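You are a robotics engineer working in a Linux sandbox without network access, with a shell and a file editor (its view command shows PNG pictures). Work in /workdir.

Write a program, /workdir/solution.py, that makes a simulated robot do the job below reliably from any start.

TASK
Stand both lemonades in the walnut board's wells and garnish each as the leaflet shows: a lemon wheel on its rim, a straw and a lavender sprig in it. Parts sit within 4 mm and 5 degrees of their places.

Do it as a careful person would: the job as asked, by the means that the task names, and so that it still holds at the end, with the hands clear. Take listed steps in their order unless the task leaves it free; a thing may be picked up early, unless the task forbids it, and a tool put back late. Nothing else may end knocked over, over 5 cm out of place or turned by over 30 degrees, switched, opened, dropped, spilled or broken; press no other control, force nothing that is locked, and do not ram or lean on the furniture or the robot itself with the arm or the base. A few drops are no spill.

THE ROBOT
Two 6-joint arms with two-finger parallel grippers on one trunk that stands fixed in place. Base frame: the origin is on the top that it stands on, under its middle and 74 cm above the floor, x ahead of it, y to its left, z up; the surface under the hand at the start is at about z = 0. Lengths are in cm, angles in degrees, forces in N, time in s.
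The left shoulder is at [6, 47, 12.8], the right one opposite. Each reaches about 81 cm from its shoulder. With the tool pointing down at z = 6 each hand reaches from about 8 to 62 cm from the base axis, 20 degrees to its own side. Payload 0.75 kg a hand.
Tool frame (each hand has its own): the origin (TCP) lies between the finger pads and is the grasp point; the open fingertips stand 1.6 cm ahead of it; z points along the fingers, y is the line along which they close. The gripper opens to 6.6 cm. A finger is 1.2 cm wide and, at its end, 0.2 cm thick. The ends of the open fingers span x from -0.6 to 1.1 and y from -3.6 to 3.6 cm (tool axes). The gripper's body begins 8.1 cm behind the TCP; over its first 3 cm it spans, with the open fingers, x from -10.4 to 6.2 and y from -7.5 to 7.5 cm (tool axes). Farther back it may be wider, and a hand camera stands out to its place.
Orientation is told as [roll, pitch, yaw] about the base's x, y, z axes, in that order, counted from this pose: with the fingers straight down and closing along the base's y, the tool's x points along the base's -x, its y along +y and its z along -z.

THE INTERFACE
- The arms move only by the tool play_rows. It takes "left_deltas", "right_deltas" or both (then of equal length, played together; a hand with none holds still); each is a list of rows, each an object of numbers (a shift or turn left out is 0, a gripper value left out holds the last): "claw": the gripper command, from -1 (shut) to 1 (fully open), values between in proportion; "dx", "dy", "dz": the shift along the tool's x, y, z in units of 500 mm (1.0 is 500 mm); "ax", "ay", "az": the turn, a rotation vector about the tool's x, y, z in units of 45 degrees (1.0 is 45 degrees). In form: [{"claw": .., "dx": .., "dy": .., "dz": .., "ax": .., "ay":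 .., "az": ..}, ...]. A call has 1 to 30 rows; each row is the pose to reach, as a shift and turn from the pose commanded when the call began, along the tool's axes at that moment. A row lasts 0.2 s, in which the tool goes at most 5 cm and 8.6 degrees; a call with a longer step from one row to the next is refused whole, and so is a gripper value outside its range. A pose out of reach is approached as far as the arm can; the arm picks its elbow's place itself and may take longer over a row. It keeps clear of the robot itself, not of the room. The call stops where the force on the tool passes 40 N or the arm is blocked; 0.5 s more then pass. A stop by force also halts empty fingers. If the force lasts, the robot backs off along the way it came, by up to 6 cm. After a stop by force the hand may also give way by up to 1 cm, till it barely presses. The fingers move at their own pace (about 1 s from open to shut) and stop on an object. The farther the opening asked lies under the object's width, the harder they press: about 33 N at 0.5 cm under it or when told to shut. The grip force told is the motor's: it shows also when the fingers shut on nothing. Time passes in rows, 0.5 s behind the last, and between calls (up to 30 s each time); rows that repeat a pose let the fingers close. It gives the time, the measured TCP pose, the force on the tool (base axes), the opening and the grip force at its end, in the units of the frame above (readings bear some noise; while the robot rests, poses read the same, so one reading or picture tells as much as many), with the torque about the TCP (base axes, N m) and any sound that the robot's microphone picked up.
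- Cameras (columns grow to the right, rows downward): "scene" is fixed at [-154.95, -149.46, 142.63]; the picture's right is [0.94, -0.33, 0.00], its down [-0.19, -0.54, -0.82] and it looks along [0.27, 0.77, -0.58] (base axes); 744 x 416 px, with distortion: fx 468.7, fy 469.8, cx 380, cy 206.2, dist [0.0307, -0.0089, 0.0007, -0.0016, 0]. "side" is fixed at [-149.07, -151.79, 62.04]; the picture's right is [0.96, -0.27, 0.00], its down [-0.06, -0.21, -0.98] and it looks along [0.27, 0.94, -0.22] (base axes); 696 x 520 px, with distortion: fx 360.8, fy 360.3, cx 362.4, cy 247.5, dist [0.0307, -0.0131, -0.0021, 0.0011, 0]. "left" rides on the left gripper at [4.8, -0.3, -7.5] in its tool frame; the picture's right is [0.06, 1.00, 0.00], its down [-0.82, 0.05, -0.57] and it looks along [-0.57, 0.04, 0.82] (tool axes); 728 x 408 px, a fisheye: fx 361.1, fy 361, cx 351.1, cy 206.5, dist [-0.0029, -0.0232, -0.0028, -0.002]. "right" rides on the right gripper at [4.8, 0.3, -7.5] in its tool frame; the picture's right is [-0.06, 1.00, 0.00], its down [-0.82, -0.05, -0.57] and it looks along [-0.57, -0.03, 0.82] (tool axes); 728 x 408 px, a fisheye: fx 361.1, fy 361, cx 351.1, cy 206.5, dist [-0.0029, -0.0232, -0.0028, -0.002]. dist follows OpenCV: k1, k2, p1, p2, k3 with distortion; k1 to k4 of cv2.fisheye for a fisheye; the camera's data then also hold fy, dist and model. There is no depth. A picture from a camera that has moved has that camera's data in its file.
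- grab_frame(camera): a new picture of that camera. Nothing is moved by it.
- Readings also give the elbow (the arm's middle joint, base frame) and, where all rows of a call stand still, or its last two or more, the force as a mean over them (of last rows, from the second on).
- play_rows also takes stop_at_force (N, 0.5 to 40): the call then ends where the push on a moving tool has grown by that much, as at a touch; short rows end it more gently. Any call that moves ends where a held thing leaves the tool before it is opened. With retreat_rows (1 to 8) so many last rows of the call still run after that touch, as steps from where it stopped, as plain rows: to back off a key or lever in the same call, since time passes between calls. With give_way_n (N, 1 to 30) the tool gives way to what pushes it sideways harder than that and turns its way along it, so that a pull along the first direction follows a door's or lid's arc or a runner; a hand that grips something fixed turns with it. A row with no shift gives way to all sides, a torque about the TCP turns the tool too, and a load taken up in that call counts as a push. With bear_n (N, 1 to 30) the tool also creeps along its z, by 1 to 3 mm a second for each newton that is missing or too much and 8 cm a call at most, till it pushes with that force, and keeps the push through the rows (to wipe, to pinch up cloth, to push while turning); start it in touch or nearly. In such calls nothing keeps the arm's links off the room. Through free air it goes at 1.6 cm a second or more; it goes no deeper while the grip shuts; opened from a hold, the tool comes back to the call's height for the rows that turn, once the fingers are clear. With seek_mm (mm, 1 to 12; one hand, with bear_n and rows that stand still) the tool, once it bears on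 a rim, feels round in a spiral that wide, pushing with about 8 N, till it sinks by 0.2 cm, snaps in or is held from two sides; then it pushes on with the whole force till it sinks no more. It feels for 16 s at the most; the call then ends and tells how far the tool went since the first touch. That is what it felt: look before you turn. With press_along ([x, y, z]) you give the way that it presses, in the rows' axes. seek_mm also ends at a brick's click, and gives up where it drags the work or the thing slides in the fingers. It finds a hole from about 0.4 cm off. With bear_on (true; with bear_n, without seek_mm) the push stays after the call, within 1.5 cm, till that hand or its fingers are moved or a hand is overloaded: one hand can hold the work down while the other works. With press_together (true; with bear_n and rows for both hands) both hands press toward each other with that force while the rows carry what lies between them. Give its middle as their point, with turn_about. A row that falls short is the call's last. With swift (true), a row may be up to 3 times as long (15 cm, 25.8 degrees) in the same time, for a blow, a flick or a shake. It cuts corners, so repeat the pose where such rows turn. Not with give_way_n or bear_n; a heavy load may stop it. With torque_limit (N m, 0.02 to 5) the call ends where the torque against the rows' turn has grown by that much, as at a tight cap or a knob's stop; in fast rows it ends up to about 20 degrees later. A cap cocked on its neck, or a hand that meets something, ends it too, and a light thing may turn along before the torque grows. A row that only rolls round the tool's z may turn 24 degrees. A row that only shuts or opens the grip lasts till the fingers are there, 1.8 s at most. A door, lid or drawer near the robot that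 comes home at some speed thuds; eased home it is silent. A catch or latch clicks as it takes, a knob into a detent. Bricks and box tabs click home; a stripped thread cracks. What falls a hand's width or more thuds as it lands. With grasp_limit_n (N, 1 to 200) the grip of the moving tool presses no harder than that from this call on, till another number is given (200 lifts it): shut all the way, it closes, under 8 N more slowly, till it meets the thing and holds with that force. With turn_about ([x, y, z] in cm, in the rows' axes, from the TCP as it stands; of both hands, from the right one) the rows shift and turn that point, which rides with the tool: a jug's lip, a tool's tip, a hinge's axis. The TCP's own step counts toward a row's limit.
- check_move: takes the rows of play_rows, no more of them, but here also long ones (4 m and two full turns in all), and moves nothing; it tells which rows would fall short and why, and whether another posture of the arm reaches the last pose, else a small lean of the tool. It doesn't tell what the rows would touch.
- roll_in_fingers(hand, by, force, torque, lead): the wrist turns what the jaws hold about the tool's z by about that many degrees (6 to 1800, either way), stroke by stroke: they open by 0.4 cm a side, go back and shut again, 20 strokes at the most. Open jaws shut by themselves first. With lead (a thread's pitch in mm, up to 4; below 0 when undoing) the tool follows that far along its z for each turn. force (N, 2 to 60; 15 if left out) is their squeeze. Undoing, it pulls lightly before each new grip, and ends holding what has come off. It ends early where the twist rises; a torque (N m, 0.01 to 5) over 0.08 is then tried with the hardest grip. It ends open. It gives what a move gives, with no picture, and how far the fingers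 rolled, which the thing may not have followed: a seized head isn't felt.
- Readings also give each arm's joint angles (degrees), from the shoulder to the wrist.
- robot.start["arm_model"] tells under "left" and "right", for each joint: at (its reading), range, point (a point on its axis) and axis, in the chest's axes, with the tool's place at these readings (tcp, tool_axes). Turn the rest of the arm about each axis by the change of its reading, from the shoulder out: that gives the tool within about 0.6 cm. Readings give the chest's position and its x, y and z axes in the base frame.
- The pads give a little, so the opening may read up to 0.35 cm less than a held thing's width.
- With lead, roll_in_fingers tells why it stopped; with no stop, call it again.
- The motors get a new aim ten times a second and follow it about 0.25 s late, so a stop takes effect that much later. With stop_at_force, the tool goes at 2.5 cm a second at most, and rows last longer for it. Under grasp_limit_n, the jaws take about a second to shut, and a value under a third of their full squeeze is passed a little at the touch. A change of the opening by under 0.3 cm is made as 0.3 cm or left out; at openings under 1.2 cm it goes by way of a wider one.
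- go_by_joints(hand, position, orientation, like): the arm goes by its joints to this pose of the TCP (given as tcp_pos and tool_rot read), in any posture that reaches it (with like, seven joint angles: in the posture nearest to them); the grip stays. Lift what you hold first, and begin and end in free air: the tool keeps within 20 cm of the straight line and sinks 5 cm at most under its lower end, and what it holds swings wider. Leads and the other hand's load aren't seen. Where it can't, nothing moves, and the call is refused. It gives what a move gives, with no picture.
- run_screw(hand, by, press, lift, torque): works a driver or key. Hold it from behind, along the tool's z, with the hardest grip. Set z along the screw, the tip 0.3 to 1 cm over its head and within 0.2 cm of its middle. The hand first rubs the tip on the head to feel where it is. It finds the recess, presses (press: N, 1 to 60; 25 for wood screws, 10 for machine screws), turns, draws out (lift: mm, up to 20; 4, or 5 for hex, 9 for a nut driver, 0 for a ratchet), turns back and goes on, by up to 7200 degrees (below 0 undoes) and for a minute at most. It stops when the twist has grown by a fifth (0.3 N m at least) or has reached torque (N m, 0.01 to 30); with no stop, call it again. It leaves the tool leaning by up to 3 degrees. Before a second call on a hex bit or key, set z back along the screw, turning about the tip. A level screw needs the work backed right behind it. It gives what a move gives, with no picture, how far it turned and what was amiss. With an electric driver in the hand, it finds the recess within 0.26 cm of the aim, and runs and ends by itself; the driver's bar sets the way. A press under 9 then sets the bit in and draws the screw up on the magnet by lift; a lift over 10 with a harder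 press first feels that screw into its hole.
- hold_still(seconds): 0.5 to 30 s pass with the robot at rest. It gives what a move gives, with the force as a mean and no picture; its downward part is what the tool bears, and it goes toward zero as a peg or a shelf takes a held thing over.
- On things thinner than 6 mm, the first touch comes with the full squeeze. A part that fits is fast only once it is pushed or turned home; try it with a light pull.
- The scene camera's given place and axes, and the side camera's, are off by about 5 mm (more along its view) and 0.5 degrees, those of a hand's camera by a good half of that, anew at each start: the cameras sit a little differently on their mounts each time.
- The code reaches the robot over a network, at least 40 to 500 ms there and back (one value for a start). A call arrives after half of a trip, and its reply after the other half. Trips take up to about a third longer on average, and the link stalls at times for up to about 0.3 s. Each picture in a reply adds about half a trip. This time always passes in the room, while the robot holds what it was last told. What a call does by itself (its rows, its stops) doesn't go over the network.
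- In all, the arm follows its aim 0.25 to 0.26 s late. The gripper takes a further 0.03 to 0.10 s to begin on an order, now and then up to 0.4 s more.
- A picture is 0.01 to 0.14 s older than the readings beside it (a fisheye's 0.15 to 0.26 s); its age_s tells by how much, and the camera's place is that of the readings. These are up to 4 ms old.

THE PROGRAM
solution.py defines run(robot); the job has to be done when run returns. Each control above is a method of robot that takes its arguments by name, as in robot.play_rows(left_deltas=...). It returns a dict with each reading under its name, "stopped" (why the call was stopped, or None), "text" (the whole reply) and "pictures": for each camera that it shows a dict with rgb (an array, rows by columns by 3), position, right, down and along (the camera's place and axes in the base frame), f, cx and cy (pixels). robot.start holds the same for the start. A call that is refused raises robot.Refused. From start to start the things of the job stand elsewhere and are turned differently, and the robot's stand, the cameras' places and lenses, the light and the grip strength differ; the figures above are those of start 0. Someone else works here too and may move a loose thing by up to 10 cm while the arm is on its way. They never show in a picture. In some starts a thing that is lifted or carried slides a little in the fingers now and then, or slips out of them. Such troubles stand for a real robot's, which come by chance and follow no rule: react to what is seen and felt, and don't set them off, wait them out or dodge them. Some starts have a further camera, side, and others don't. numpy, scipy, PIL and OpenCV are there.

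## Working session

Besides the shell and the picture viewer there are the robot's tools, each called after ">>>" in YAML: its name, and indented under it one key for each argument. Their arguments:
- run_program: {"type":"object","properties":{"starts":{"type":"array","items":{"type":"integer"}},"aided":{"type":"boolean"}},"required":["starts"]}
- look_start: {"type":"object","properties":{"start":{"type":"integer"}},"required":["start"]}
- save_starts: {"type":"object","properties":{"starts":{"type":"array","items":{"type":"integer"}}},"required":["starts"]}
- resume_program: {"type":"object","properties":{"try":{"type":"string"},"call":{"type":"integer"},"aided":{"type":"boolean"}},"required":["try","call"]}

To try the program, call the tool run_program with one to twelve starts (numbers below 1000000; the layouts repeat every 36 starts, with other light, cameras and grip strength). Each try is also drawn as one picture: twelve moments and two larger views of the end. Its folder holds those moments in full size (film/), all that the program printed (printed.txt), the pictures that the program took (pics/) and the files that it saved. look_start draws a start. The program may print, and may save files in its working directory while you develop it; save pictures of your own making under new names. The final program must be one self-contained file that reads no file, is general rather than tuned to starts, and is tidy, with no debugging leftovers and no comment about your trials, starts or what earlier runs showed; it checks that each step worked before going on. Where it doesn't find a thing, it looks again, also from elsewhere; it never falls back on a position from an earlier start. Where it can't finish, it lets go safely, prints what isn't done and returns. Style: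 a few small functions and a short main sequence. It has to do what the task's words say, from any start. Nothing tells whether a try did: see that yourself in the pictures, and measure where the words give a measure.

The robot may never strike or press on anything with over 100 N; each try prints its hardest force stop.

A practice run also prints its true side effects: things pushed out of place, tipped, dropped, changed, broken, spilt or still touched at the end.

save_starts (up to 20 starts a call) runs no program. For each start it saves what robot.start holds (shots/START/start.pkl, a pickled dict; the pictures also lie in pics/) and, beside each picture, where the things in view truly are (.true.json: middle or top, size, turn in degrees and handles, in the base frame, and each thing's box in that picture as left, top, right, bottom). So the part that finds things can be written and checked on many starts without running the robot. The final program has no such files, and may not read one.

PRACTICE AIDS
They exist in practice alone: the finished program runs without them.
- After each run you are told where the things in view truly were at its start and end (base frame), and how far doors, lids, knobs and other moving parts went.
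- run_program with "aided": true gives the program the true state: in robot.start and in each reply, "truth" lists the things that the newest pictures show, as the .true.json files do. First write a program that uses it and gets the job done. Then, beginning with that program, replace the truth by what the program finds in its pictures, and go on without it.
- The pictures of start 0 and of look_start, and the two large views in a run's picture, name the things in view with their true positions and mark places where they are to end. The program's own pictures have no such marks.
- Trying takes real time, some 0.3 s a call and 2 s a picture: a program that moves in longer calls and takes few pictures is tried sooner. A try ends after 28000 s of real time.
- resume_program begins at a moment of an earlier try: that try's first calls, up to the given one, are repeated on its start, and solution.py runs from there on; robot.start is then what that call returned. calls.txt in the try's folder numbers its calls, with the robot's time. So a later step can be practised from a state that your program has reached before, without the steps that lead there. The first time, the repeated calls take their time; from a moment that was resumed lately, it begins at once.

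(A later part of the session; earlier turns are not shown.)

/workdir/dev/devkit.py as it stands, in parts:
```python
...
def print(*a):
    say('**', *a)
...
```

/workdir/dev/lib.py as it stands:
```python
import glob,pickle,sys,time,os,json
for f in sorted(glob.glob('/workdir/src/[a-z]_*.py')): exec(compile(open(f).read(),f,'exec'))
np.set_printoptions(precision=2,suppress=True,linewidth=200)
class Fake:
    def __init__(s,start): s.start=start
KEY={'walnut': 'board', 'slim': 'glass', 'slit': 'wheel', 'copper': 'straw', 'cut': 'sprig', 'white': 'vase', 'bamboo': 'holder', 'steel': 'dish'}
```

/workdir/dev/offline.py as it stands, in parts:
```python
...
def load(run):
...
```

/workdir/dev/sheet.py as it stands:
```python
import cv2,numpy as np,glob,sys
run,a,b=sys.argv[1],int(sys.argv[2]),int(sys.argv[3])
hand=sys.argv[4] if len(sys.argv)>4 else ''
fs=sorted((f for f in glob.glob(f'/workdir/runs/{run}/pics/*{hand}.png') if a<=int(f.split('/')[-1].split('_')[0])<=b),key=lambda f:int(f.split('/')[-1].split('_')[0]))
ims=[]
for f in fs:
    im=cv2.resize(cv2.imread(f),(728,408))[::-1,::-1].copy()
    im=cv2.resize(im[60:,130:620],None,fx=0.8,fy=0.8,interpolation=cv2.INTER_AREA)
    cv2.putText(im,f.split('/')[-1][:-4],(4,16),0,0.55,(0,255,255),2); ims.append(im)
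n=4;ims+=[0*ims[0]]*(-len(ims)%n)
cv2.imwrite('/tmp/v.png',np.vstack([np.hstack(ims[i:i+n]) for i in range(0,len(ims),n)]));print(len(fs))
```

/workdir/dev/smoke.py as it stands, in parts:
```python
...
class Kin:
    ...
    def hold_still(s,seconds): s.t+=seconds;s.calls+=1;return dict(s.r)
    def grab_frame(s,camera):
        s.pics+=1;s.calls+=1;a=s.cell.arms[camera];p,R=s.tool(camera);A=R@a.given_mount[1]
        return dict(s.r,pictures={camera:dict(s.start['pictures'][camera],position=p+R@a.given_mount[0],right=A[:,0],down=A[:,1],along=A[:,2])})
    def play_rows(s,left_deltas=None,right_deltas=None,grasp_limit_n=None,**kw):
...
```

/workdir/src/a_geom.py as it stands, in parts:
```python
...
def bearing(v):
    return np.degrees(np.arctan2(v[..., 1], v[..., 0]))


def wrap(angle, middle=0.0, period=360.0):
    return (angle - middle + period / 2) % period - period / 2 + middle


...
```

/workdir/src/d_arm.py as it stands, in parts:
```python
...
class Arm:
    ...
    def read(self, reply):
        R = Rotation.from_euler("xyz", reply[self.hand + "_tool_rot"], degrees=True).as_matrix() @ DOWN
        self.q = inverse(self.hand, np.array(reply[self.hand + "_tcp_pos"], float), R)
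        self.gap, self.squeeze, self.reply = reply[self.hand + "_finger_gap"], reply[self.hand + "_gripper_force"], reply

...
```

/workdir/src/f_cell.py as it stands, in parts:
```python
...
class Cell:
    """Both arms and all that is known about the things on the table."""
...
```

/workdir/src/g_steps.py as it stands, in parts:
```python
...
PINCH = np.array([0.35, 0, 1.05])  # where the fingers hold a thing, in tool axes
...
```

```bash
cd /workdir; cat dev/bench.py; ls runs | awk -F_ '$1>=48 && $1<=62' | tr '\n' ' '; python3 dev/sheet.py 093_start55 1084 1186
```

```text
import numpy as np
def run(robot):
    R = np.random.default_rng(SEED)
    def raw(gaps, force=None, **move):
        rows = [dict(claw=float(np.clip(2 * g / 6.6 - 1, -1, 1)), **move) for g in gaps]
        r = robot.play_rows(**{HAND + "_deltas": rows}, **({"grasp_limit_n": force} if force else {}))
        return '%.2f/%.1f%s' % (r[HAND + "_finger_gap"], r[HAND + "_gripper_force"], '!' if r['stopped'] else '')
    def wait(s=0.5):
        r = robot.hold_still(seconds=s)
        return '%.2f/%.1f' % (r[HAND + "_finger_gap"], r[HAND + "_gripper_force"])
    at, out = np.zeros(3), []
    for rep in range(REPS):
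        out.append(scheme(raw, wait))
        raw([3] * 4)
        to = R.uniform(-1, 1, 3) * [0.3, 0.3, 0.2]
        raw([3] * 3, **dict(zip(("dx", "dy", "dz"), ((to - at) / 50).tolist())))
        at = to
    print(*out, sep=" | ")
048_start36 048_start39 048_start40 048_start42 048_start45 048_start46 048_start48 048_start49 048_start50 048_start52 048_start53 048_start54 049_start40 050_start40 051_start40 052_start40 053_start40 054_start40 055_start40 056_start40 057_start40 058_start40 059_start40 060_start40 061_start40 062_start40 27
```

View /tmp/v.png

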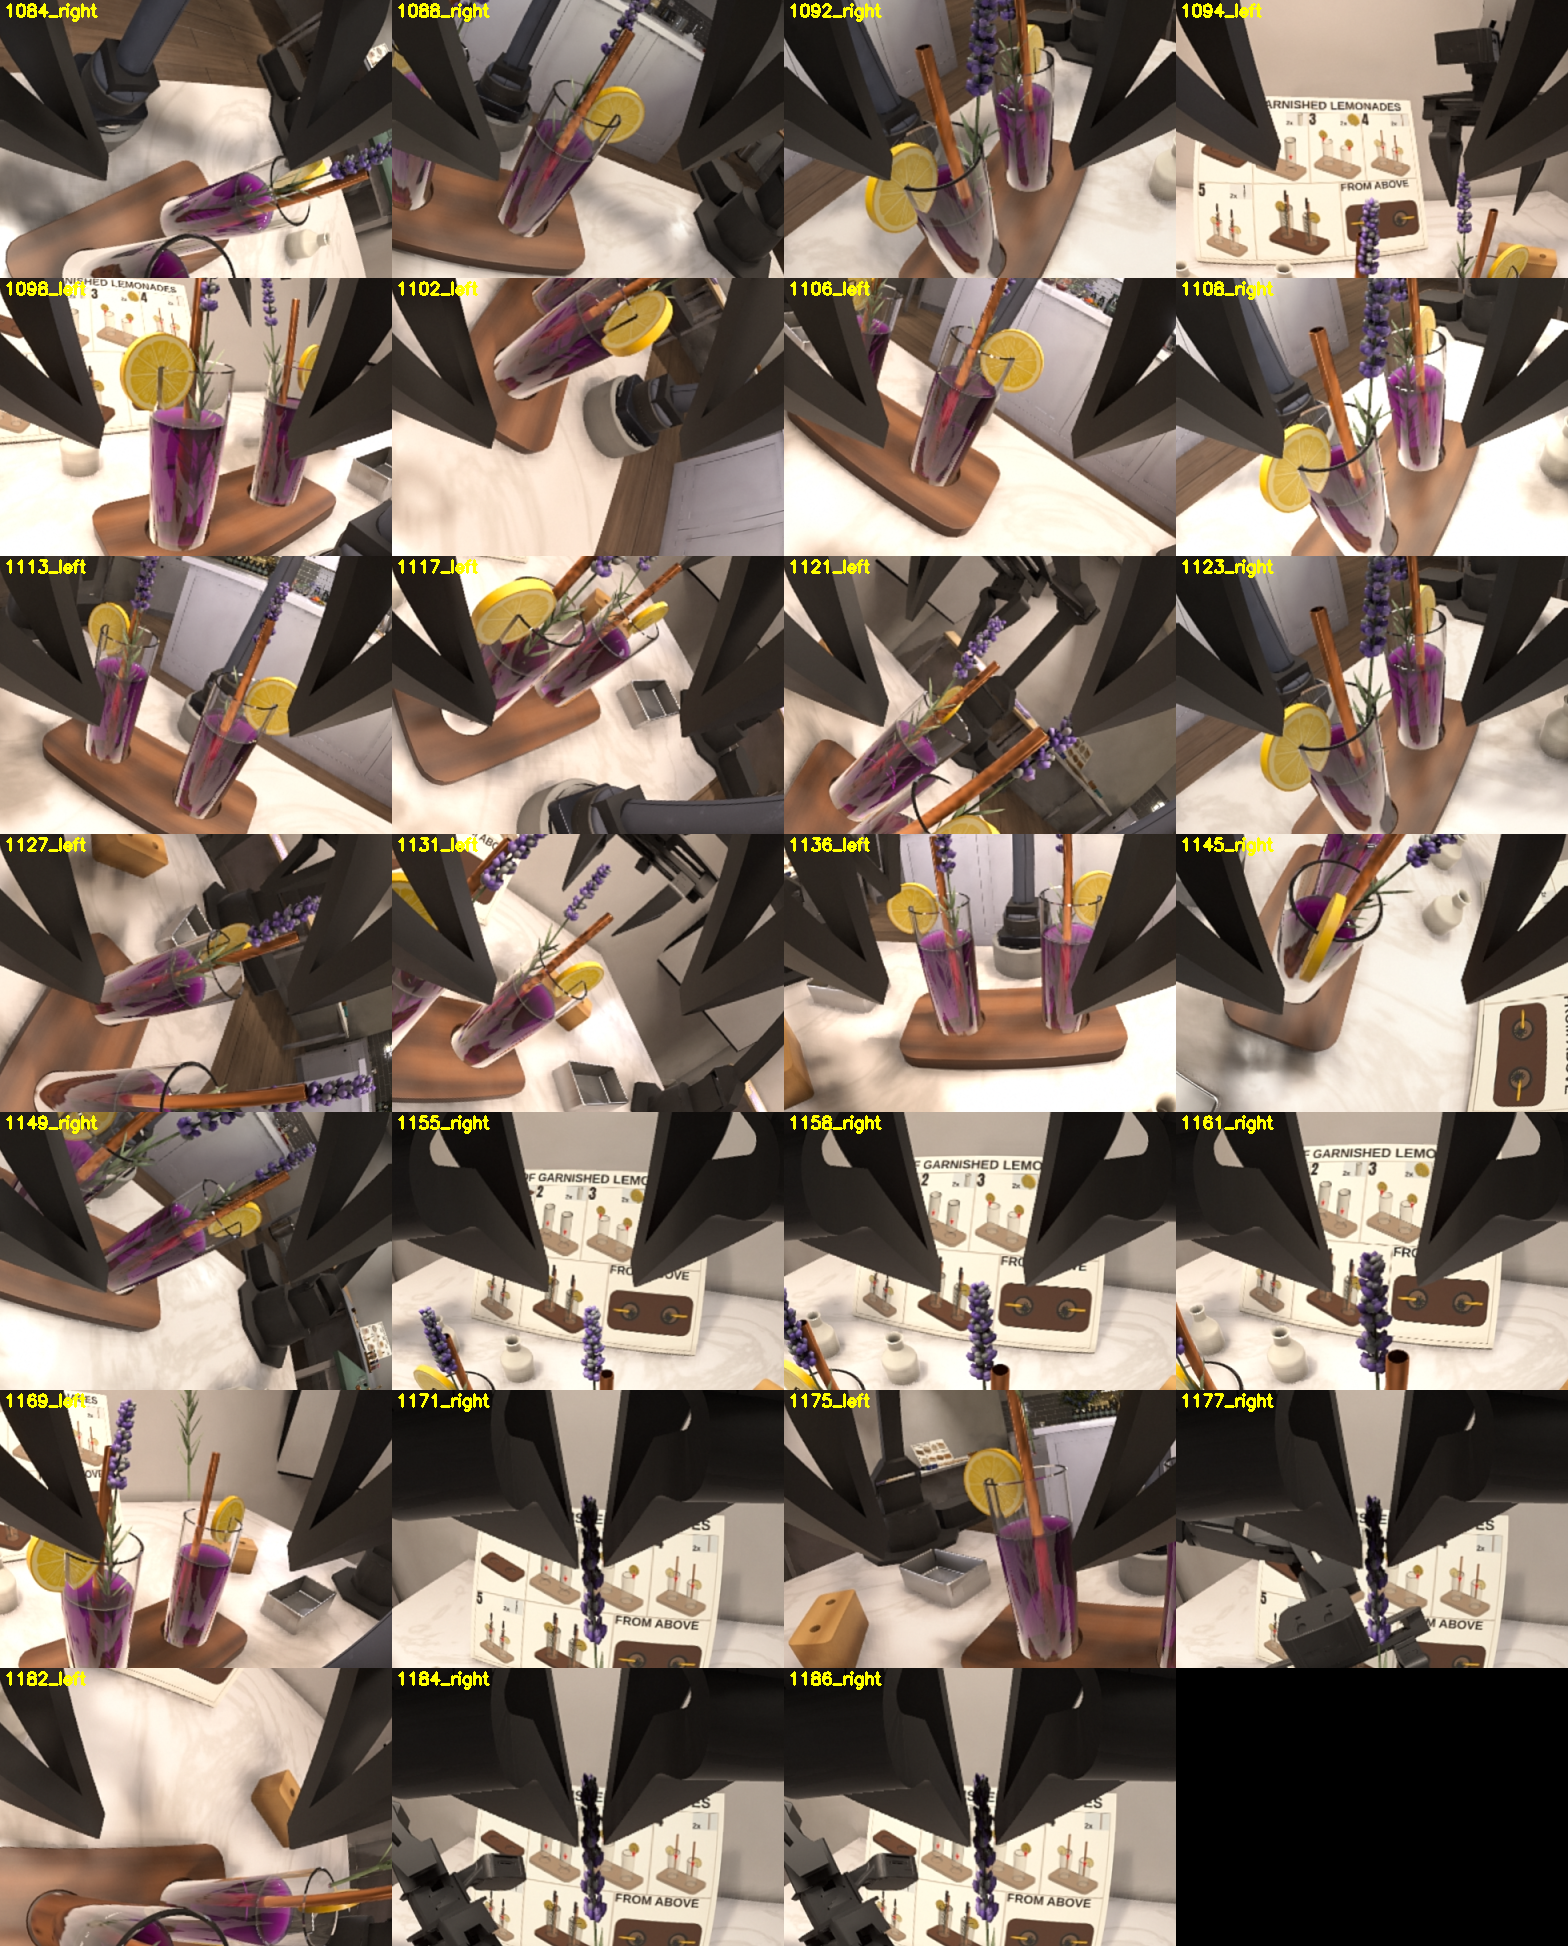

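```bash
cd /workdir; for r in runs/049_* runs/05[0-9]_* runs/06[01]_*; do echo "== $r $(wc -l < $r/solution.py) $(head -c 0 $r/calls.txt; wc -l < $r/calls.txt)"; cut -c1-420 $r/printed.txt | head -9; [ $(wc -l < $r/solution.py) -lt 80 ] && tail -2 $r/solution.py | cut -c1-170; done 2>/dev/null | head -120; cat runs/072_start40/solution.py; cat dev/heads.py | head -20
```

```text
== runs/049_start40 8 835
start 2.99 0.2 [0.2, 1.8, -0.7] None 
grip 0.87 14.3 [0.5, -0.3, 0.4] None 3]
right_elbow: [-6.09, -55.0, 39.71]
left joints allow a turn about the tool's z of: [210.0, -130.0]
chest position: [0.02, 0.0, 12.81]
chest axes: [[1.0, 0.0, 0.0], [0.0, 1.0, 0.0], [0.0, 0.0, 1.0]]
wait 0.87 14.4 [0.7, 0.2, 0.5] None 
wait 0.87 14.3 [-0.6, 0.0, 0.2] None 
wait 0.87 14.0 [0.0, 0.3, -0.7] None 
    for _ in range(3):
        show("wait", robot.hold_still(seconds=1))
== runs/050_start40 21 981
0.84/19.8 | 0.87/12.2 | 0.84/13.5 | 0.84/11.8 | 0.90/4.4 | 0.84/11.5 | 0.96/0.9 | 0.75/21.8 | 0.75/22.6 | 0.81/15.9 | 1.07/2.0 | 1.01/2.1 | 0.87/11.6 | 0.75/22.6 | 0.81/15.7 | 0.84/11.9 | 0.84/11.3 | 0.75/22.8 | 0.96/0.5 | 0.75/22.4 | 0.81/15.8 | 0.84/11.9 | 0.84/11.8 | 0.75/22.6 | 0.75/22.8 | 0.81/15.1 | 0.84/11.7 | 0.90/4.1 | 0.87/3.2 | 0.84/14.2
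def scheme(raw, wait):
    raw([3.3]*4); raw([2.8]*4); return raw([0]*8, 2)
== runs/051_start40 15 835
['stopped', 'text', 'every row is in reach', 'pictures'] every row is in reach
Traceback (most recent call last):
  File "solution.py", line 13, in run
    out += [fmt(poll()) for _ in range(14)]
            ~~~^^^^^^^^
== runs/052_start40 2 832
time_s: 1557.9
left_tcp_pos: [40.7, 21.51, 21.34]
left_tool_rot: [9.9, -32.2, -18.2]
left_ft_force: [-0.5, 0.2, -1.5]
left_mean force: [-0.67, 1.06, -0.96]
left_wrist_torque: [-0.06, -0.03, -0.01]
left_finger_gap: 2.99
left_gripper_force: 0.1
left_joint angles: [47.1, -1.5, 0.0, 101.0, -28.0, 59.4, 41.7]
def run(robot):
    print(robot.hold_still(seconds=1)["text"])
== runs/053_start40 18 1072
from+.6 | 1.2 | 1.80>1.19/0.1[1.16]1.5s 1.19/0.1[1.16] | 1.80>1.19/0.0[1.16]1.2s 1.19/0.0[1.16] | 1.80>1.19/0.1[1.16]1.2s 1.19/0.1[1.16]
from+.6 | 1.1 | 1.71>1.10/0.4[1.07]1.3s 1.10/0.3[1.07] | 1.71>1.13/0.1[1.07]1.4s 1.13/0.2[1.07] | 1.71>1.13/0.2[1.07]5.9s 1.13/0.2[1.07]
from+.6 | 1.05 | 1.62>1.07/1.7[1.07]1.1s 1.07/1.8[1.07] | 1.65>0.84/21.1[1.07]1.5s 1.04/0.1[1.07] | 1.65>1.04/0.3[1.07]1.2s 1.04/0.4[1.07]
from+.6 | 1.0 | 1.65>1.04/0.0[0.93]5.9s 1.04/0.0[0.93] | 1.54>1.04/0.1[1.04]1.2s 1.04/0.1[1.04] | 1.54>1.04/0.1[1.04]1.2s 1.04/0.1[1.04]
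from+.6 | 0.95 | 1.54>0.96/1.6[0.87]1.3s 0.96/2.0[0.87] | 1.57>0.99/1.8[0.90]1.2s 0.99/2.0[0.90] | 1.57>0.96/2.1[1.01]2.0s 0.96/2.1[1.01]
from+.6 | 0.9 | 1.45>0.84/14.3[0.81]1.3s 1.25/0.0[0.81] | 1.54>0.90/5.1[0.84]1.4s 1.25/0.1[0.84] | 1.48>0.96/2.9[0.90]2.0s 0.93/2.8[0.90]
from+.6 | 0.85 | 1.42>0.84/15.0[0.78]1.4s 0.90/3.4[0.78] | 1.42>0.84/15.7[0.78]1.3s 0.84/15.1[0.78] | 1.45>1.16/1.5[0.75]1.3s 0.93/4.7[0.75]
from+.6 | 0.8 | 1.42>0.84/15.1[0.72]1.5s 0.84/15.3[0.72] | 1.45>0.84/14.8[0.84]1.4s 0.84/14.3[0.84] | 1.45>0.84/14.8[0.90]1.0s 0.84/14.7[0.90]
from+.32 | 1.2 | 1.54>1.16/0.2[1.19]1.6s 1.16/0.0[1.19] | 1.54>1.16/0.1[1.19]1.1s 1.16/0.0[1.19] | 1.54>1.16/0.0[1.19]1.6s 1.16/0.0[1.19]
                out.append(first.split('/')[0] + '>' + raw([g]) + ' ' + fmt(robot.hold_still(seconds=0.8))[:-4])
            print(name, g, *out, sep=' | ')
== runs/054_start40 21 951
0.87/16.4 0.87/16.0 | 0.84/16.8 0.84/17.6 | 0.84/12.6 0.84/12.3 | 0.84/17.2 0.84/16.7 | 0.84/16.0 0.84/16.0 | 0.81/17.3 0.81/17.1 | 0.81/17.2 0.81/16.9 | 0.78/17.9 0.78/17.7 | 0.78/18.3 0.78/18.3 | 0.78/17.7 0.78/17.6 | 0.81/17.8 0.81/17.6 | 0.81/17.6 0.81/17.9 | 0.78/17.7 0.78/17.4 | 0.78/18.2 0.78/18.2 | 0.78/16.7 0.78/17.1 | 0.81/17.3 0.81/17.5 | 0.78/17.3 0.78/17.1 | 0.81/16.7 0.78/16.5 | 0.78/17.6 0.78/18.2 | 0.
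def scheme(raw, wait):
    raw([1.3]*4); return raw([0.75]*8, 200) + " " + wait()
== runs/055_start40 21 835
0.90/15.6 0.87/14.4
def scheme(raw, wait):
    return raw([0.75]) + " " + wait(3)
== runs/056_start40 21 835
0.87/12.9 0.87/12.2
def scheme(raw, wait):
    return raw([0.8]*8) + " " + wait(10)
== runs/057_start40 21 844
1.80/0.1 1.19/0.0 1.71/0.0 0.84/25.2 1.54/0.1 1.04/0.2 1.54/0.1 0.96/2.4 2.96/0.0 0.90/5.2 0.90/5.1
def scheme(raw, wait):
    return " ".join([raw([g]) for g in (1.8, 1.2, 1.7, 1.1, 1.6, 1.0, 1.55, 0.95, 3, 0.8)] + [wait(10)])
== runs/058_start40 21 836
1.51/0.1 0.84/29.4! 0.84/29.1
def scheme(raw, wait):
    return " ".join([raw([g]) for g in (1.5, 0.95)] + [wait(10)])
== runs/059_start40 21 911
0.90/10.8 0.90/10.9 | 0.87/13.5 0.87/12.7 | 0.84/14.0 0.84/14.1 | 0.87/12.5 0.87/12.1 | 0.87/17.5 0.84/16.3 | 0.87/10.6 0.87/10.9 | 0.81/16.7 0.81/16.6 | 0.81/16.8 0.81/16.7 | 0.81/16.6 0.81/16.7 | 0.81/16.3 0.81/15.3 | 0.87/12.9 0.87/13.0 | 0.84/18.3 0.84/18.5 | 0.84/13.0 0.84/12.5 | 0.84/14.6 0.84/14.9 | 0.81/15.9 0.81/15.2 | 0.84/13.6 0.84/14.2 | 0.81/22.6 0.81/22.6 | 0.84/15.9 0.84/15.6 | 0.84/15.5 0.84/15.0 | 0.
def scheme(raw, wait):
    return raw([0], 12) + " " + wait()
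== runs/060_start40 12 842
['stopped', 'text', 'taken', 'truth', 'pictures'] [{'name': 'cut lavender sprig', 'centre': [37.6, 23.5, 11.2], 'size': [1.2, 1.2, 23.0], 'yaw': -57.0, 'tilt': 24, 'foot_top_z': [0.3, 22.1]}]
['stopped', 'text', 'taken', 'truth', 'pictures'] [{'name': 'cut lavender sprig', 'centre': [37.6, 23.5, 11.2], 'size': [1.2, 1.2, 23.0], 'yaw': -57.0, 'tilt': 24, 'foot_top_z': [0.3, 22.1]}]
time_s: 1562.4
left_tcp_pos: [40.68, 21.5, 21.36]
left_tool_rot: [9.8, -32.2, -18.0]
left_ft_force: [-1.2, 2.2, -0.2]
left_mean force: [-0.97, 1.25, -0.02]
left_wrist_torque: [-0.11, 0.0, -0.05]
left_finger_gap: 0.84
    r = raw([0.75]); print(r["text"]); print([k for k in r if "left" not in k and "right" not in k]); see(); raw([3]); see()
    cv2.imwrite("/tmp/v.png", cv2.resize(np.hstack(ims), None, fx=2, fy=2, interpolation=cv2.INTER_CUBIC)); cv2.imwrite("v.png", cv2.resize(np.hstack(ims), None, fx=2, fy
== runs/061_start40 23 867
1.2 2.99/0.0 w40.3 | 0.84/11.3 0.84/11.7 w33.2 | 3.04/0.0 w37.5
0.8 3.04/0.0 w37.2 | 0.84/13.9 0.84/14.4 w28.4 | 3.04/0.0 w34.9
0.4 3.04/0.1 w35.0 | 0.87/14.3 0.87/15.0 w26.8 | 2.96/0.1 w32.5
0 2.96/0.0 w31.9 | 0.90/12.8 0.90/12.9 w25.7 | 2.99/0.2 w32.4
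        go(0, 0, dz)
        a = see(); b = raw([0.75] * 4, 200); c = see(); raw([3]); print(dz, a, '|', b, c, '|', see())
import numpy as np
def run(robot):
    def raw(gaps, force=None):
        rows = [dict(claw=float(np.clip(2 * g / 6.6 - 1, -1, 1))) for g in gaps]
        r = robot.play_rows(left_deltas=rows, **({"grasp_limit_n": force} if force else {}))
        return '%.2f/%.1f%s' % (r["left_finger_gap"], r["left_gripper_force"], '!' if r['stopped'] else '')
    def spin(by):
        n = int(abs(by) // 5) + 1
        rows = [dict(zip(("ax", "ay", "az"), (np.array([-0.826, 0.03, -0.562]) * a / 45).tolist())) for a in np.linspace(0, by, n + 1)[1:]]
        r = robot.play_rows(left_deltas=rows + rows[-1:], turn_about=[0.35, 0, 1.05]); print('spin', r['left_tcp_pos'], r['left_tool_rot'], r['stopped'])
    script(raw, spin)
def script(raw, spin):
    spin(-7); print(raw([0.75] * 8, 200))
# for each try: the left-hand pictures around each sprig grip (before; first one after), cropped at the fingertips
import cv2,numpy as np,glob,sys
def bloom(im):
    c=im[40:200,335:385].astype(float); return ((c[...,0]>c[...,1]*1.25)&(c[...,2]>c[...,1]*1.05)&(c[...,0]>c[...,2]*1.02)).mean()
rows=[]
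for run in sys.argv[1:]:
    fs=sorted((f for f in glob.glob(f'/workdir/runs/{run}/pics/*_left.png') if not f.split('/')[-1].startswith('000')),key=lambda f:int(f.split('/')[-1].split('_')[0]))
    ims=[cv2.imread(f) for f in fs]
    def shut(im):
        g=im[215:250].mean(2); return (g[:,305:325].mean()<60) and (g[:,385:405].mean()<60)
    tiles=[]
    for i in range(1,len(ims)):
        if shut(ims[i]) and not shut(ims[i-1]) and bloom(ims[i])>0.03:
            for j in (i-1,i):
                t=ims[j][10:230,305:410][::-1,::-1].copy(); cv2.putText(t,run[-2:]+':'+fs[j].split('/')[-1].split('_')[0],(2,12),0,0.4,(0,255,255),1); tiles.append(t)
    rows+=tiles[:4]
n=12;rows+=[0*rows[0]]*(-len(rows)%n)
cv2.imwrite('/tmp/v.png',cv2.resize(np.vstack([np.hstack(rows[i:i+n]) for i in range(0,len(rows),n)]),None,fx=1.3,fy=1.3,interpolation=cv2.INTER_CUBIC))
```

```bash
cd /workdir; sed -n 1094,1100p runs/093_start55/calls.txt; cat > solution.py <<'EOF'
def run(robot):
    r = robot.hold_still(seconds=0.5)
    print(r["right_finger_gap"], r["right_gripper_force"], r["right_tcp_pos"], r["right_tool_rot"])
    r = robot.grab_frame(camera="right")
    print([t for t in r.get("truth", []) if "sprig" in t["name"]])
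EOF
```

```text
1094 1869.3 s play_rows
1095 1870.5 s hold_still
1096 1870.6 s grab_frame
1097 1872.5 s play_rows
1098 1875.2 s play_rows
1099 1881.7 s play_rows
1100 1882.1 s check_move
```

>>> resume_program:
  try: "093_start55"
  call: 1097
  aided: true

```text
start 55: the program ran to its end; ended at 1874 s after 2 calls; force stops 0; side effects: none; picture: runs/094_start55/film.png
truly, at the start (base frame, cm): walnut serving board middle [15.2, 1.0, 0.9], turned -78.0 degrees; slim lemonade glass middle [10.3, 20.0, 7.5], turned -84.0 degrees; slit lemon wheel middle [9.9, -22.2, 3.2], turned 3.0 degrees; copper straw middle [31.9, -20.9, 10.6], turned -124.0 degrees; cut lavender sprig middle [30.3, 12.6, 11.2], turned -73.0 degrees; slim lemonade glass middle [8.1, 29.7, 7.5], turned -120.0 degrees; slit lemon wheel middle [10.1, -27.8, 3.2], turned 3.0 degrees; copper straw middle [28.7, -25.5, 10.6], turned -124.0 degrees; cut lavender sprig middle [27.1, 26.6, 11.2], turned -85.0 degrees; white bud vase middle [28.9, 14.7, 3.5], turned -72.0 degrees; bamboo straw holder middle [30.3, -23.2, 2.5], turned -124.0 degrees; leaflet middle [48.3, 12.8, 13.3], turned -80.0 degrees; steel garnish dish middle [13.3, -24.8, 1.8], turned -87.0 degrees; white bud vase middle [25.8, 28.8, 3.5], turned -83.0 degrees
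truly, at the end (base frame, cm): walnut serving board middle [15.2, 1.0, 0.9], turned -78.0 degrees; slim lemonade glass middle [16.3, -5.1, 8.3], turned -63.0 degrees; slit lemon wheel middle [16.9, -7.7, 15.4], turned 102.0 degrees; copper straw middle [17.0, -4.2, 12.0], turned -105.0 degrees; cut lavender sprig middle [17.4, -3.4, 13.2], turned -17.0 degrees; slim lemonade glass middle [14.0, 6.7, 8.3], turned -146.0 degrees; slit lemon wheel middle [13.3, 9.3, 15.4], turned 102.0 degrees; copper straw middle [14.7, 6.4, 12.0], turned -74.0 degrees; cut lavender sprig middle [13.6, 6.1, 13.5], turned -15.0 degrees; white bud vase middle [28.9, 14.7, 3.5], turned -72.0 degrees; bamboo straw holder middle [30.3, -23.2, 2.5], turned -124.0 degrees; steel garnish dish middle [13.3, -24.8, 1.8], turned -87.0 degrees; white bud vase middle [25.8, 28.8, 3.5], turned -83.0 degrees; leaflet middle [48.3, 12.8, 13.3], turned -80.0 degrees
2.96 0.1 [19.48, -2.6, 23.64] [-1.9, -36.1, 27.2]
[{'name': 'cut lavender sprig', 'centre': [17.4, -3.4, 13.2], 'size': [1.2, 1.2, 23.0], 'yaw': -17.0, 'tilt': 12, 'foot_top_z': [1.8, 24.7]}, {'name': 'cut lavender sprig', 'centre': [13.6, 6.1, 13.5], 'size': [1.2, 1.2, 23.0], 'yaw': -15.0, 'tilt': 1, 'foot_top_z': [2.0, 25.0]}]
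```

```bash
cd /workdir; cp old/final_C.py solution.py
```

```text
(no output)
```

```bash
cd /workdir; cat > dev/bench5.py <<'EOF'
import numpy as np
def run(robot):
    def raw(gaps, force=None):
        rows = [dict(claw=float(np.clip(2 * g / 6.6 - 1, -1, 1))) for g in gaps]
        r = robot.play_rows(right_deltas=rows, **({"grasp_limit_n": force} if force else {}))
        print('%s>%.2f/%.1f%s' % (gaps[-1], r["right_finger_gap"], r["right_gripper_force"], '!' if r['stopped'] else ''), end=' ')
    def see():
        r = robot.grab_frame(camera="right")
        print([(t['centre'], t['yaw'], t['tilt']) for t in r.get("truth", []) if "sprig" in t["name"] and t['centre'][1] < 0], end=' ')
    def spin(by):
        n = int(abs(by) // 5) + 1
        rows = [dict(zip(("ax", "ay", "az"), (np.array([-0.826, 0.0, -0.562]) * a / 45).tolist())) for a in np.linspace(0, by, n + 1)[1:]]
        r = robot.play_rows(right_deltas=rows + rows[-1:], turn_about=[0.35, 0, 1.05]); print('spin', r['right_tool_rot'], r['stopped'], end=' ')
    script(raw, see, spin)
def script(raw, see, spin):
EOF
cat > dev/b5.sh <<'EOF'
#!/bin/bash
cd /workdir; { cat dev/bench5.py; echo "    $1"; } > solution.py; python3 -m py_compile solution.py
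EOF
chmod +x dev/b5.sh; dev/b5.sh 'raw([0.75]*8, 200); see()'
```

```text
(no output)
```

>>> resume_program:
  try: "093_start55"
  call: 1097
  aided: true

```text
start 55: the program ran to its end; ended at 1876 s after 2 calls; force stops 0; side effects: gn sprig1 broken; gn sprig1 is still touched; picture: runs/095_start55/film.png
truly, at the start (base frame, cm): walnut serving board middle [15.2, 1.0, 0.9], turned -78.0 degrees; slim lemonade glass middle [10.3, 20.0, 7.5], turned -84.0 degrees; slit lemon wheel middle [9.9, -22.2, 3.2], turned 3.0 degrees; copper straw middle [31.9, -20.9, 10.6], turned -124.0 degrees; cut lavender sprig middle [30.3, 12.6, 11.2], turned -73.0 degrees; slim lemonade glass middle [8.1, 29.7, 7.5], turned -120.0 degrees; slit lemon wheel middle [10.1, -27.8, 3.2], turned 3.0 degrees; copper straw middle [28.7, -25.5, 10.6], turned -124.0 degrees; cut lavender sprig middle [27.1, 26.6, 11.2], turned -85.0 degrees; white bud vase middle [28.9, 14.7, 3.5], turned -72.0 degrees; bamboo straw holder middle [30.3, -23.2, 2.5], turned -124.0 degrees; leaflet middle [48.3, 12.8, 13.3], turned -80.0 degrees; steel garnish dish middle [13.3, -24.8, 1.8], turned -87.0 degrees; white bud vase middle [25.8, 28.8, 3.5], turned -83.0 degrees
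truly, at the end (base frame, cm): walnut serving board middle [15.2, 1.0, 0.9], turned -78.0 degrees; slim lemonade glass middle [16.4, -5.1, 8.3], turned -63.0 degrees; slit lemon wheel middle [16.9, -7.7, 15.4], turned 102.0 degrees; copper straw middle [17.0, -4.2, 12.0], turned -105.0 degrees; cut lavender sprig middle [17.4, -3.4, 13.3], turned -17.0 degrees; slim lemonade glass middle [14.0, 6.7, 8.3], turned -146.0 degrees; slit lemon wheel middle [13.3, 9.3, 15.4], turned 102.0 degrees; copper straw middle [14.7, 6.4, 12.0], turned -74.0 degrees; cut lavender sprig middle [13.6, 6.1, 13.5], turned -15.0 degrees; white bud vase middle [28.9, 14.7, 3.5], turned -72.0 degrees; bamboo straw holder middle [30.3, -23.2, 2.5], turned -124.0 degrees; steel garnish dish middle [13.3, -24.8, 1.8], turned -87.0 degrees; white bud vase middle [25.8, 28.8, 3.5], turned -83.0 degrees; leaflet middle [48.3, 12.8, 13.3], turned -80.0 degrees
0.75>0.87/14.2 [([17.4, -3.4, 13.3], -17.0, 12)]
```

```bash
cd /workdir; dev/b5.sh 'raw([1.75]*4, 200); raw([1.35]*4); see(); raw([1.0]*8); see()'
```

```text
(no output)
```

>>> resume_program:
  try: "093_start55"
  call: 1097
  aided: true

```text
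start 55: the program ran to its end; ended at 1879 s after 5 calls; force stops 0; side effects: gn sprig1 is still touched; picture: runs/096_start55/film.png
truly, at the start (base frame, cm): walnut serving board middle [15.2, 1.0, 0.9], turned -78.0 degrees; slim lemonade glass middle [10.3, 20.0, 7.5], turned -84.0 degrees; slit lemon wheel middle [9.9, -22.2, 3.2], turned 3.0 degrees; copper straw middle [31.9, -20.9, 10.6], turned -124.0 degrees; cut lavender sprig middle [30.3, 12.6, 11.2], turned -73.0 degrees; slim lemonade glass middle [8.1, 29.7, 7.5], turned -120.0 degrees; slit lemon wheel middle [10.1, -27.8, 3.2], turned 3.0 degrees; copper straw middle [28.7, -25.5, 10.6], turned -124.0 degrees; cut lavender sprig middle [27.1, 26.6, 11.2], turned -85.0 degrees; white bud vase middle [28.9, 14.7, 3.5], turned -72.0 degrees; bamboo straw holder middle [30.3, -23.2, 2.5], turned -124.0 degrees; leaflet middle [48.3, 12.8, 13.3], turned -80.0 degrees; steel garnish dish middle [13.3, -24.8, 1.8], turned -87.0 degrees; white bud vase middle [25.8, 28.8, 3.5], turned -83.0 degrees
truly, at the end (base frame, cm): walnut serving board middle [15.2, 1.0, 0.9], turned -78.0 degrees; slim lemonade glass middle [16.3, -5.1, 8.3], turned -63.0 degrees; slit lemon wheel middle [16.9, -7.7, 15.4], turned 102.0 degrees; copper straw middle [17.0, -4.2, 12.0], turned -105.0 degrees; cut lavender sprig middle [17.4, -3.4, 13.3], turned -17.0 degrees; slim lemonade glass middle [14.0, 6.7, 8.3], turned -146.0 degrees; slit lemon wheel middle [13.3, 9.3, 15.4], turned 102.0 degrees; copper straw middle [14.7, 6.4, 12.0], turned -74.0 degrees; cut lavender sprig middle [13.6, 6.1, 13.5], turned -15.0 degrees; white bud vase middle [28.9, 14.7, 3.5], turned -72.0 degrees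; bamboo straw holder middle [30.3, -23.2, 2.5], turned -124.0 degrees; steel garnish dish middle [13.3, -24.8, 1.8], turned -87.0 degrees; white bud vase middle [25.8, 28.8, 3.5], turned -83.0 degrees; leaflet middle [48.3, 12.8, 13.3], turned -80.0 degrees
1.75>1.75/0.0 1.35>1.37/0.0 [([17.4, -3.4, 13.2], -17.0, 12)] 1.0>1.03/5.0 [([17.4, -3.4, 13.3], -17.0, 13)]
```

```bash
cd /workdir; cp old/final_C.py solution.py
```

```text
(no output)
```

```bash
cd /workdir; dev/b5.sh 'raw([1.35]*4, 200); raw([0.9]*8); see()'
```

```text
(no output)
```

>>> resume_program:
  try: "093_start55"
  call: 1097
  aided: true

```text
start 55: the program ran to its end; ended at 1876 s after 3 calls; force stops 0; side effects: gn sprig1 broken; gn sprig1 is still touched; picture: runs/097_start55/film.png
truly, at the start (base frame, cm): walnut serving board middle [15.2, 1.0, 0.9], turned -78.0 degrees; slim lemonade glass middle [10.3, 20.0, 7.5], turned -84.0 degrees; slit lemon wheel middle [9.9, -22.2, 3.2], turned 3.0 degrees; copper straw middle [31.9, -20.9, 10.6], turned -124.0 degrees; cut lavender sprig middle [30.3, 12.6, 11.2], turned -73.0 degrees; slim lemonade glass middle [8.1, 29.7, 7.5], turned -120.0 degrees; slit lemon wheel middle [10.1, -27.8, 3.2], turned 3.0 degrees; copper straw middle [28.7, -25.5, 10.6], turned -124.0 degrees; cut lavender sprig middle [27.1, 26.6, 11.2], turned -85.0 degrees; white bud vase middle [28.9, 14.7, 3.5], turned -72.0 degrees; bamboo straw holder middle [30.3, -23.2, 2.5], turned -124.0 degrees; leaflet middle [48.3, 12.8, 13.3], turned -80.0 degrees; steel garnish dish middle [13.3, -24.8, 1.8], turned -87.0 degrees; white bud vase middle [25.8, 28.8, 3.5], turned -83.0 degrees
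truly, at the end (base frame, cm): walnut serving board middle [15.2, 1.0, 0.9], turned -78.0 degrees; slim lemonade glass middle [16.3, -5.1, 8.3], turned -63.0 degrees; slit lemon wheel middle [16.9, -7.7, 15.4], turned 102.0 degrees; copper straw middle [17.0, -4.2, 12.0], turned -105.0 degrees; cut lavender sprig middle [17.4, -3.4, 13.3], turned -17.0 degrees; slim lemonade glass middle [14.0, 6.7, 8.3], turned -146.0 degrees; slit lemon wheel middle [13.3, 9.3, 15.4], turned 102.0 degrees; copper straw middle [14.7, 6.4, 12.0], turned -74.0 degrees; cut lavender sprig middle [13.6, 6.1, 13.5], turned -15.0 degrees; white bud vase middle [28.9, 14.7, 3.5], turned -72.0 degrees; bamboo straw holder middle [30.3, -23.2, 2.5], turned -124.0 degrees; steel garnish dish middle [13.3, -24.8, 1.8], turned -87.0 degrees; white bud vase middle [25.8, 28.8, 3.5], turned -83.0 degrees; leaflet middle [48.3, 12.8, 13.3], turned -80.0 degrees
1.35>1.37/0.0 0.9>0.84/32.2! [([17.4, -3.4, 13.3], -17.0, 13)]
```

```bash
cd /workdir; dev/b5.sh 'for _ in range(12): raw([0.95]*8, 200); raw([1.75]*4)
    see()'
```

```text
(no output)
```

>>> resume_program:
  try: "093_start55"
  call: 1097
  aided: true

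```text
start 55: the program ran to its end; ended at 1918 s after 25 calls; force stops 0; side effects: none; picture: runs/098_start55/film.png
truly, at the start (base frame, cm): walnut serving board middle [15.2, 1.0, 0.9], turned -78.0 degrees; slim lemonade glass middle [10.3, 20.0, 7.5], turned -84.0 degrees; slit lemon wheel middle [9.9, -22.2, 3.2], turned 3.0 degrees; copper straw middle [31.9, -20.9, 10.6], turned -124.0 degrees; cut lavender sprig middle [30.3, 12.6, 11.2], turned -73.0 degrees; slim lemonade glass middle [8.1, 29.7, 7.5], turned -120.0 degrees; slit lemon wheel middle [10.1, -27.8, 3.2], turned 3.0 degrees; copper straw middle [28.7, -25.5, 10.6], turned -124.0 degrees; cut lavender sprig middle [27.1, 26.6, 11.2], turned -85.0 degrees; white bud vase middle [28.9, 14.7, 3.5], turned -72.0 degrees; bamboo straw holder middle [30.3, -23.2, 2.5], turned -124.0 degrees; leaflet middle [48.3, 12.8, 13.3], turned -80.0 degrees; steel garnish dish middle [13.3, -24.8, 1.8], turned -87.0 degrees; white bud vase middle [25.8, 28.8, 3.5], turned -83.0 degrees
truly, at the end (base frame, cm): walnut serving board middle [15.2, 1.0, 0.9], turned -78.0 degrees; slim lemonade glass middle [16.4, -5.1, 8.3], turned -63.0 degrees; slit lemon wheel middle [16.8, -7.7, 15.4], turned 103.0 degrees; copper straw middle [17.3, -6.2, 11.9], turned -105.0 degrees; cut lavender sprig middle [17.3, -3.6, 13.0], turned 52.0 degrees; slim lemonade glass middle [14.0, 6.7, 8.3], turned -146.0 degrees; slit lemon wheel middle [13.3, 9.3, 15.4], turned 102.0 degrees; copper straw middle [14.7, 6.4, 12.0], turned -74.0 degrees; cut lavender sprig middle [13.6, 6.1, 13.5], turned -15.0 degrees; white bud vase middle [28.9, 14.7, 3.5], turned -72.0 degrees; bamboo straw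 holder middle [30.3, -23.2, 2.5], turned -124.0 degrees; steel garnish dish middle [13.3, -24.8, 1.8], turned -87.0 degrees; white bud vase middle [25.8, 28.8, 3.5], turned -83.0 degrees; leaflet middle [48.3, 12.8, 13.3], turned -80.0 degrees
0.95>1.06/4.8 1.75>1.75/0.1 0.95>1.03/4.2 1.75>1.75/0.0 0.95>1.03/4.8 1.75>1.71/0.1 0.95>0.80/29.7! 1.75>1.82/0.1 0.95>0.76/27.5 1.75>1.79/0.0 0.95>0.99/1.3 1.75>1.79/0.1 0.95>0.91/2.4! 1.75>1.71/0.0 0.95>0.95/2.4! 1.75>1.75/0.1 0.95>0.95/2.5! 1.75>1.75/0.1 0.95>0.95/1.6! 1.75>1.75/0.0 0.95>0.95/1.4! 1.75>1.75/0.1 0.95>0.99/1.1! 1.75>1.79/0.0 [([17.3, -3.6, 13.0], 52.0, 17)]
```

```bash
cd /workdir; cp old/final_C.py solution.py
```

```text
(no output)
```

```bash
cd /workdir; dev/b5.sh 'spin(10); raw([0.75]*8, 200); see()'
```

```text
(no output)
```

>>> resume_program:
  try: "093_start55"
  call: 1097
  aided: true

```text
start 55: the program ran to its end; ended at 1877 s after 3 calls; force stops 0; side effects: gn sprig1 broken; gn sprig1 is still touched; picture: runs/099_start55/film.png
truly, at the start (base frame, cm): walnut serving board middle [15.2, 1.0, 0.9], turned -78.0 degrees; slim lemonade glass middle [10.3, 20.0, 7.5], turned -84.0 degrees; slit lemon wheel middle [9.9, -22.2, 3.2], turned 3.0 degrees; copper straw middle [31.9, -20.9, 10.6], turned -124.0 degrees; cut lavender sprig middle [30.3, 12.6, 11.2], turned -73.0 degrees; slim lemonade glass middle [8.1, 29.7, 7.5], turned -120.0 degrees; slit lemon wheel middle [10.1, -27.8, 3.2], turned 3.0 degrees; copper straw middle [28.7, -25.5, 10.6], turned -124.0 degrees; cut lavender sprig middle [27.1, 26.6, 11.2], turned -85.0 degrees; white bud vase middle [28.9, 14.7, 3.5], turned -72.0 degrees; bamboo straw holder middle [30.3, -23.2,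 2.5], turned -124.0 degrees; leaflet middle [48.3, 12.8, 13.3], turned -80.0 degrees; steel garnish dish middle [13.3, -24.8, 1.8], turned -87.0 degrees; white bud vase middle [25.8, 28.8, 3.5], turned -83.0 degrees
truly, at the end (base frame, cm): walnut serving board middle [15.2, 1.0, 0.9], turned -78.0 degrees; slim lemonade glass middle [16.3, -5.1, 8.3], turned -63.0 degrees; slit lemon wheel middle [16.9, -7.7, 15.4], turned 102.0 degrees; copper straw middle [17.0, -4.2, 12.0], turned -105.0 degrees; cut lavender sprig middle [17.3, -3.5, 13.3], turned -12.0 degrees; slim lemonade glass middle [14.0, 6.7, 8.3], turned -146.0 degrees; slit lemon wheel middle [13.3, 9.3, 15.4], turned 102.0 degrees; copper straw middle [14.7, 6.4, 12.0], turned -74.0 degrees; cut lavender sprig middle [13.6, 6.1, 13.5], turned -15.0 degrees; white bud vase middle [28.9, 14.7, 3.5], turned -72.0 degrees; bamboo straw holder middle [30.3, -23.2, 2.5], turned -124.0 degrees; steel garnish dish middle [13.3, -24.8, 1.8], turned -87.0 degrees; white bud vase middle [25.8, 28.8, 3.5], turned -83.0 degrees; leaflet middle [48.3, 12.8, 13.3], turned -80.0 degrees
spin [1.6, -36.3, 34.3] None 0.75>0.87/13.4 [([17.3, -3.5, 13.3], -12.0, 12)]
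```

```bash
cd /workdir; dev/b5.sh 'spin(-10); raw([0.75]*8, 200); see()'
```

```text
(no output)
```

>>> resume_program:
  try: "093_start55"
  call: 1097
  aided: true

```text
start 55: the program ran to its end; ended at 1877 s after 3 calls; force stops 0; side effects: gn sprig1 is still touched; picture: runs/100_start55/film.png
truly, at the start (base frame, cm): walnut serving board middle [15.2, 1.0, 0.9], turned -78.0 degrees; slim lemonade glass middle [10.3, 20.0, 7.5], turned -84.0 degrees; slit lemon wheel middle [9.9, -22.2, 3.2], turned 3.0 degrees; copper straw middle [31.9, -20.9, 10.6], turned -124.0 degrees; cut lavender sprig middle [30.3, 12.6, 11.2], turned -73.0 degrees; slim lemonade glass middle [8.1, 29.7, 7.5], turned -120.0 degrees; slit lemon wheel middle [10.1, -27.8, 3.2], turned 3.0 degrees; copper straw middle [28.7, -25.5, 10.6], turned -124.0 degrees; cut lavender sprig middle [27.1, 26.6, 11.2], turned -85.0 degrees; white bud vase middle [28.9, 14.7, 3.5], turned -72.0 degrees; bamboo straw holder middle [30.3, -23.2, 2.5], turned -124.0 degrees; leaflet middle [48.3, 12.8, 13.3], turned -80.0 degrees; steel garnish dish middle [13.3, -24.8, 1.8], turned -87.0 degrees; white bud vase middle [25.8, 28.8, 3.5], turned -83.0 degrees
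truly, at the end (base frame, cm): walnut serving board middle [15.2, 1.0, 0.9], turned -78.0 degrees; slim lemonade glass middle [16.3, -5.1, 8.3], turned -63.0 degrees; slit lemon wheel middle [16.8, -7.7, 15.4], turned 103.0 degrees; copper straw middle [17.3, -6.2, 11.9], turned -105.0 degrees; cut lavender sprig middle [17.5, -3.7, 13.3], turned -17.0 degrees; slim lemonade glass middle [14.0, 6.7, 8.3], turned -146.0 degrees; slit lemon wheel middle [13.3, 9.3, 15.4], turned 102.0 degrees; copper straw middle [14.7, 6.4, 12.0], turned -74.0 degrees; cut lavender sprig middle [13.6, 6.1, 13.5], turned -15.0 degrees; white bud vase middle [28.9, 14.7, 3.5], turned -72.0 degrees; bamboo straw holder middle [30.3, -23.2, 2.5], turned -124.0 degrees; steel garnish dish middle [13.3, -24.8, 1.8], turned -87.0 degrees; white bud vase middle [25.8, 28.8, 3.5], turned -83.0 degrees; leaflet middle [48.3, 12.8, 13.3], turned -80.0 degrees
spin [-5.9, -36.7, 20.1] None 0.75>0.84/15.4 [([17.5, -3.7, 13.3], -17.0, 12)]
```

```bash
cd /workdir; cp old/final_C.py solution.py
```

```text
(no output)
```

```bash
cd /workdir; cat > /tmp/t3.py <<'EOF'
exec(open('/workdir/dev/lib.py').read())
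S={37:[(15.0,-1.7,-149),(15.1,-12.5,-59)],41:[(16.6,3.6,-9),(20.2,-7.0,-44)],43:[(14,7.1,-94),(16.7,-3.8,-69)],44:[(21.1,5.4,-12),(25.4,-4.8,-11)],51:[(14.7,1.2,-27),(17.1,-9.7,-83)],55:[(13.6,6.1,-15),(15.9,-4.6,-22)],56:[(12.9,2,-37),(14,-8.7,-34)],62:[(20.7,3.8,-9),(26.2,-5.6,-43)],66:[(20,3.1,-3),(22.2,-7.4,-30)],67:[(21.5,-4.1,173),(19.4,-14.6,-52)],68:[(17.6,5.6,-33),(14.5,-5,-68)],70:[(21.2,6.4,-96),(21.2,-4.8,-90)]}
st=pickle.load(open('/workdir/shots/0/start.pkl','rb'));cell=Cell(Fake(st))
for n,ss in S.items():
    fs=sorted((f for f in glob.glob(f'/workdir/runs/093_start{n}/pics/*.json') if '/000_' not in f and 'true' not in f),key=lambda f:int(f.split('/')[-1].split('_')[0]))
    T=[]
    for f in fs:
        d=json.load(open(f));arm=cell.arms[f[:-5].split('_')[-1]];A=Rotation.from_matrix(np.array([d['right'],d['down'],d['along']]).T).as_matrix();R=A@arm.given_mount[1].T
        T.append((int(f.split('/')[-1].split('_')[0]),arm.hand,np.array(d['position'])-R@arm.given_mount[0]+R@PINCH,R))
    for w,(x,y,yaw) in enumerate(ss):
        c=[t for t in T if np.hypot(t[2][0]-x,t[2][1]-y)<2.2 and 22.3<t[2][2]<25.5 and t[3][2,2]<-.3]
        eps=[t for t,u in zip(c,c[1:]+[None]) if u is None or u[0]-t[0]>20]
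        print(n,w,'true',yaw,[(t[0],t[1][0],'jaws %.0f'%(bearing(t[3][:,1])-90),'rel %.0f'%wrap(yaw-bearing(t[3][:,1]),0,90)) for t in eps])
EOF
python3 /tmp/t3.py
```

```text
37 0 true -149 [(832, 'l', 'jaws -120', 'rel -29'), (1045, 'l', 'jaws -39', 'rel -20'), (1207, 'r', 'jaws 8', 'rel 23')]
37 1 true -59 [(927, 'l', 'jaws -51', 'rel -8')]
41 0 true -9 [(946, 'l', 'jaws -12', 'rel 3')]
41 1 true -44 [(843, 'l', 'jaws -31', 'rel -13')]
43 0 true -94 [(476, 'r', 'jaws -256', 'rel -18'), (1233, 'l', 'jaws -8', 'rel 4')]
43 1 true -69 [(989, 'l', 'jaws -25', 'rel -44'), (1129, 'r', 'jaws 32', 'rel -11')]
44 0 true -12 [(787, 'l', 'jaws -62', 'rel -40'), (1012, 'l', 'jaws -4', 'rel -8')]
44 1 true -11 [(891, 'l', 'jaws -16', 'rel 5')]
51 0 true -27 [(501, 'r', 'jaws -258', 'rel -39'), (1126, 'l', 'jaws -29', 'rel 2')]
51 1 true -83 [(881, 'l', 'jaws -37', 'rel 44'), (1022, 'r', 'jaws 17', 'rel -10')]
55 0 true -15 [(938, 'l', 'jaws -9', 'rel -6'), (1077, 'l', 'jaws -9', 'rel -6')]
55 1 true -22 [(823, 'l', 'jaws -27', 'rel 5'), (1246, 'r', 'jaws 21', 'rel -43')]
56 0 true -37 [(969, 'l', 'jaws -23', 'rel -14'), (1115, 'l', 'jaws -25', 'rel -12'), (1259, 'l', 'jaws -31', 'rel -6')]
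56 1 true -34 [(864, 'l', 'jaws -37', 'rel 3')]
62 0 true -9 [(468, 'r', 'jaws -235', 'rel -44'), (1070, 'l', 'jaws -5', 'rel -4')]
62 1 true -43 []
66 0 true -3 []
66 1 true -30 [(809, 'r', 'jaws 65', 'rel -5')]
67 0 true 173 [(971, 'l', 'jaws -34', 'rel 27'), (1132, 'r', 'jaws -5', 'rel -2')]
67 1 true -52 [(859, 'l', 'jaws -59', 'rel 7')]
68 0 true -33 [(1230, 'l', 'jaws -16', 'rel -17')]
68 1 true -68 [(853, 'l', 'jaws -34', 'rel -34'), (1124, 'r', 'jaws 12', 'rel 10')]
70 0 true -96 [(476, 'r', 'jaws 89', 'rel -5'), (1245, 'l', 'jaws -6', 'rel 0')]
70 1 true -90 [(863, 'l', 'jaws -25', 'rel 25'), (1135, 'r', 'jaws 11', 'rel -11')]
```

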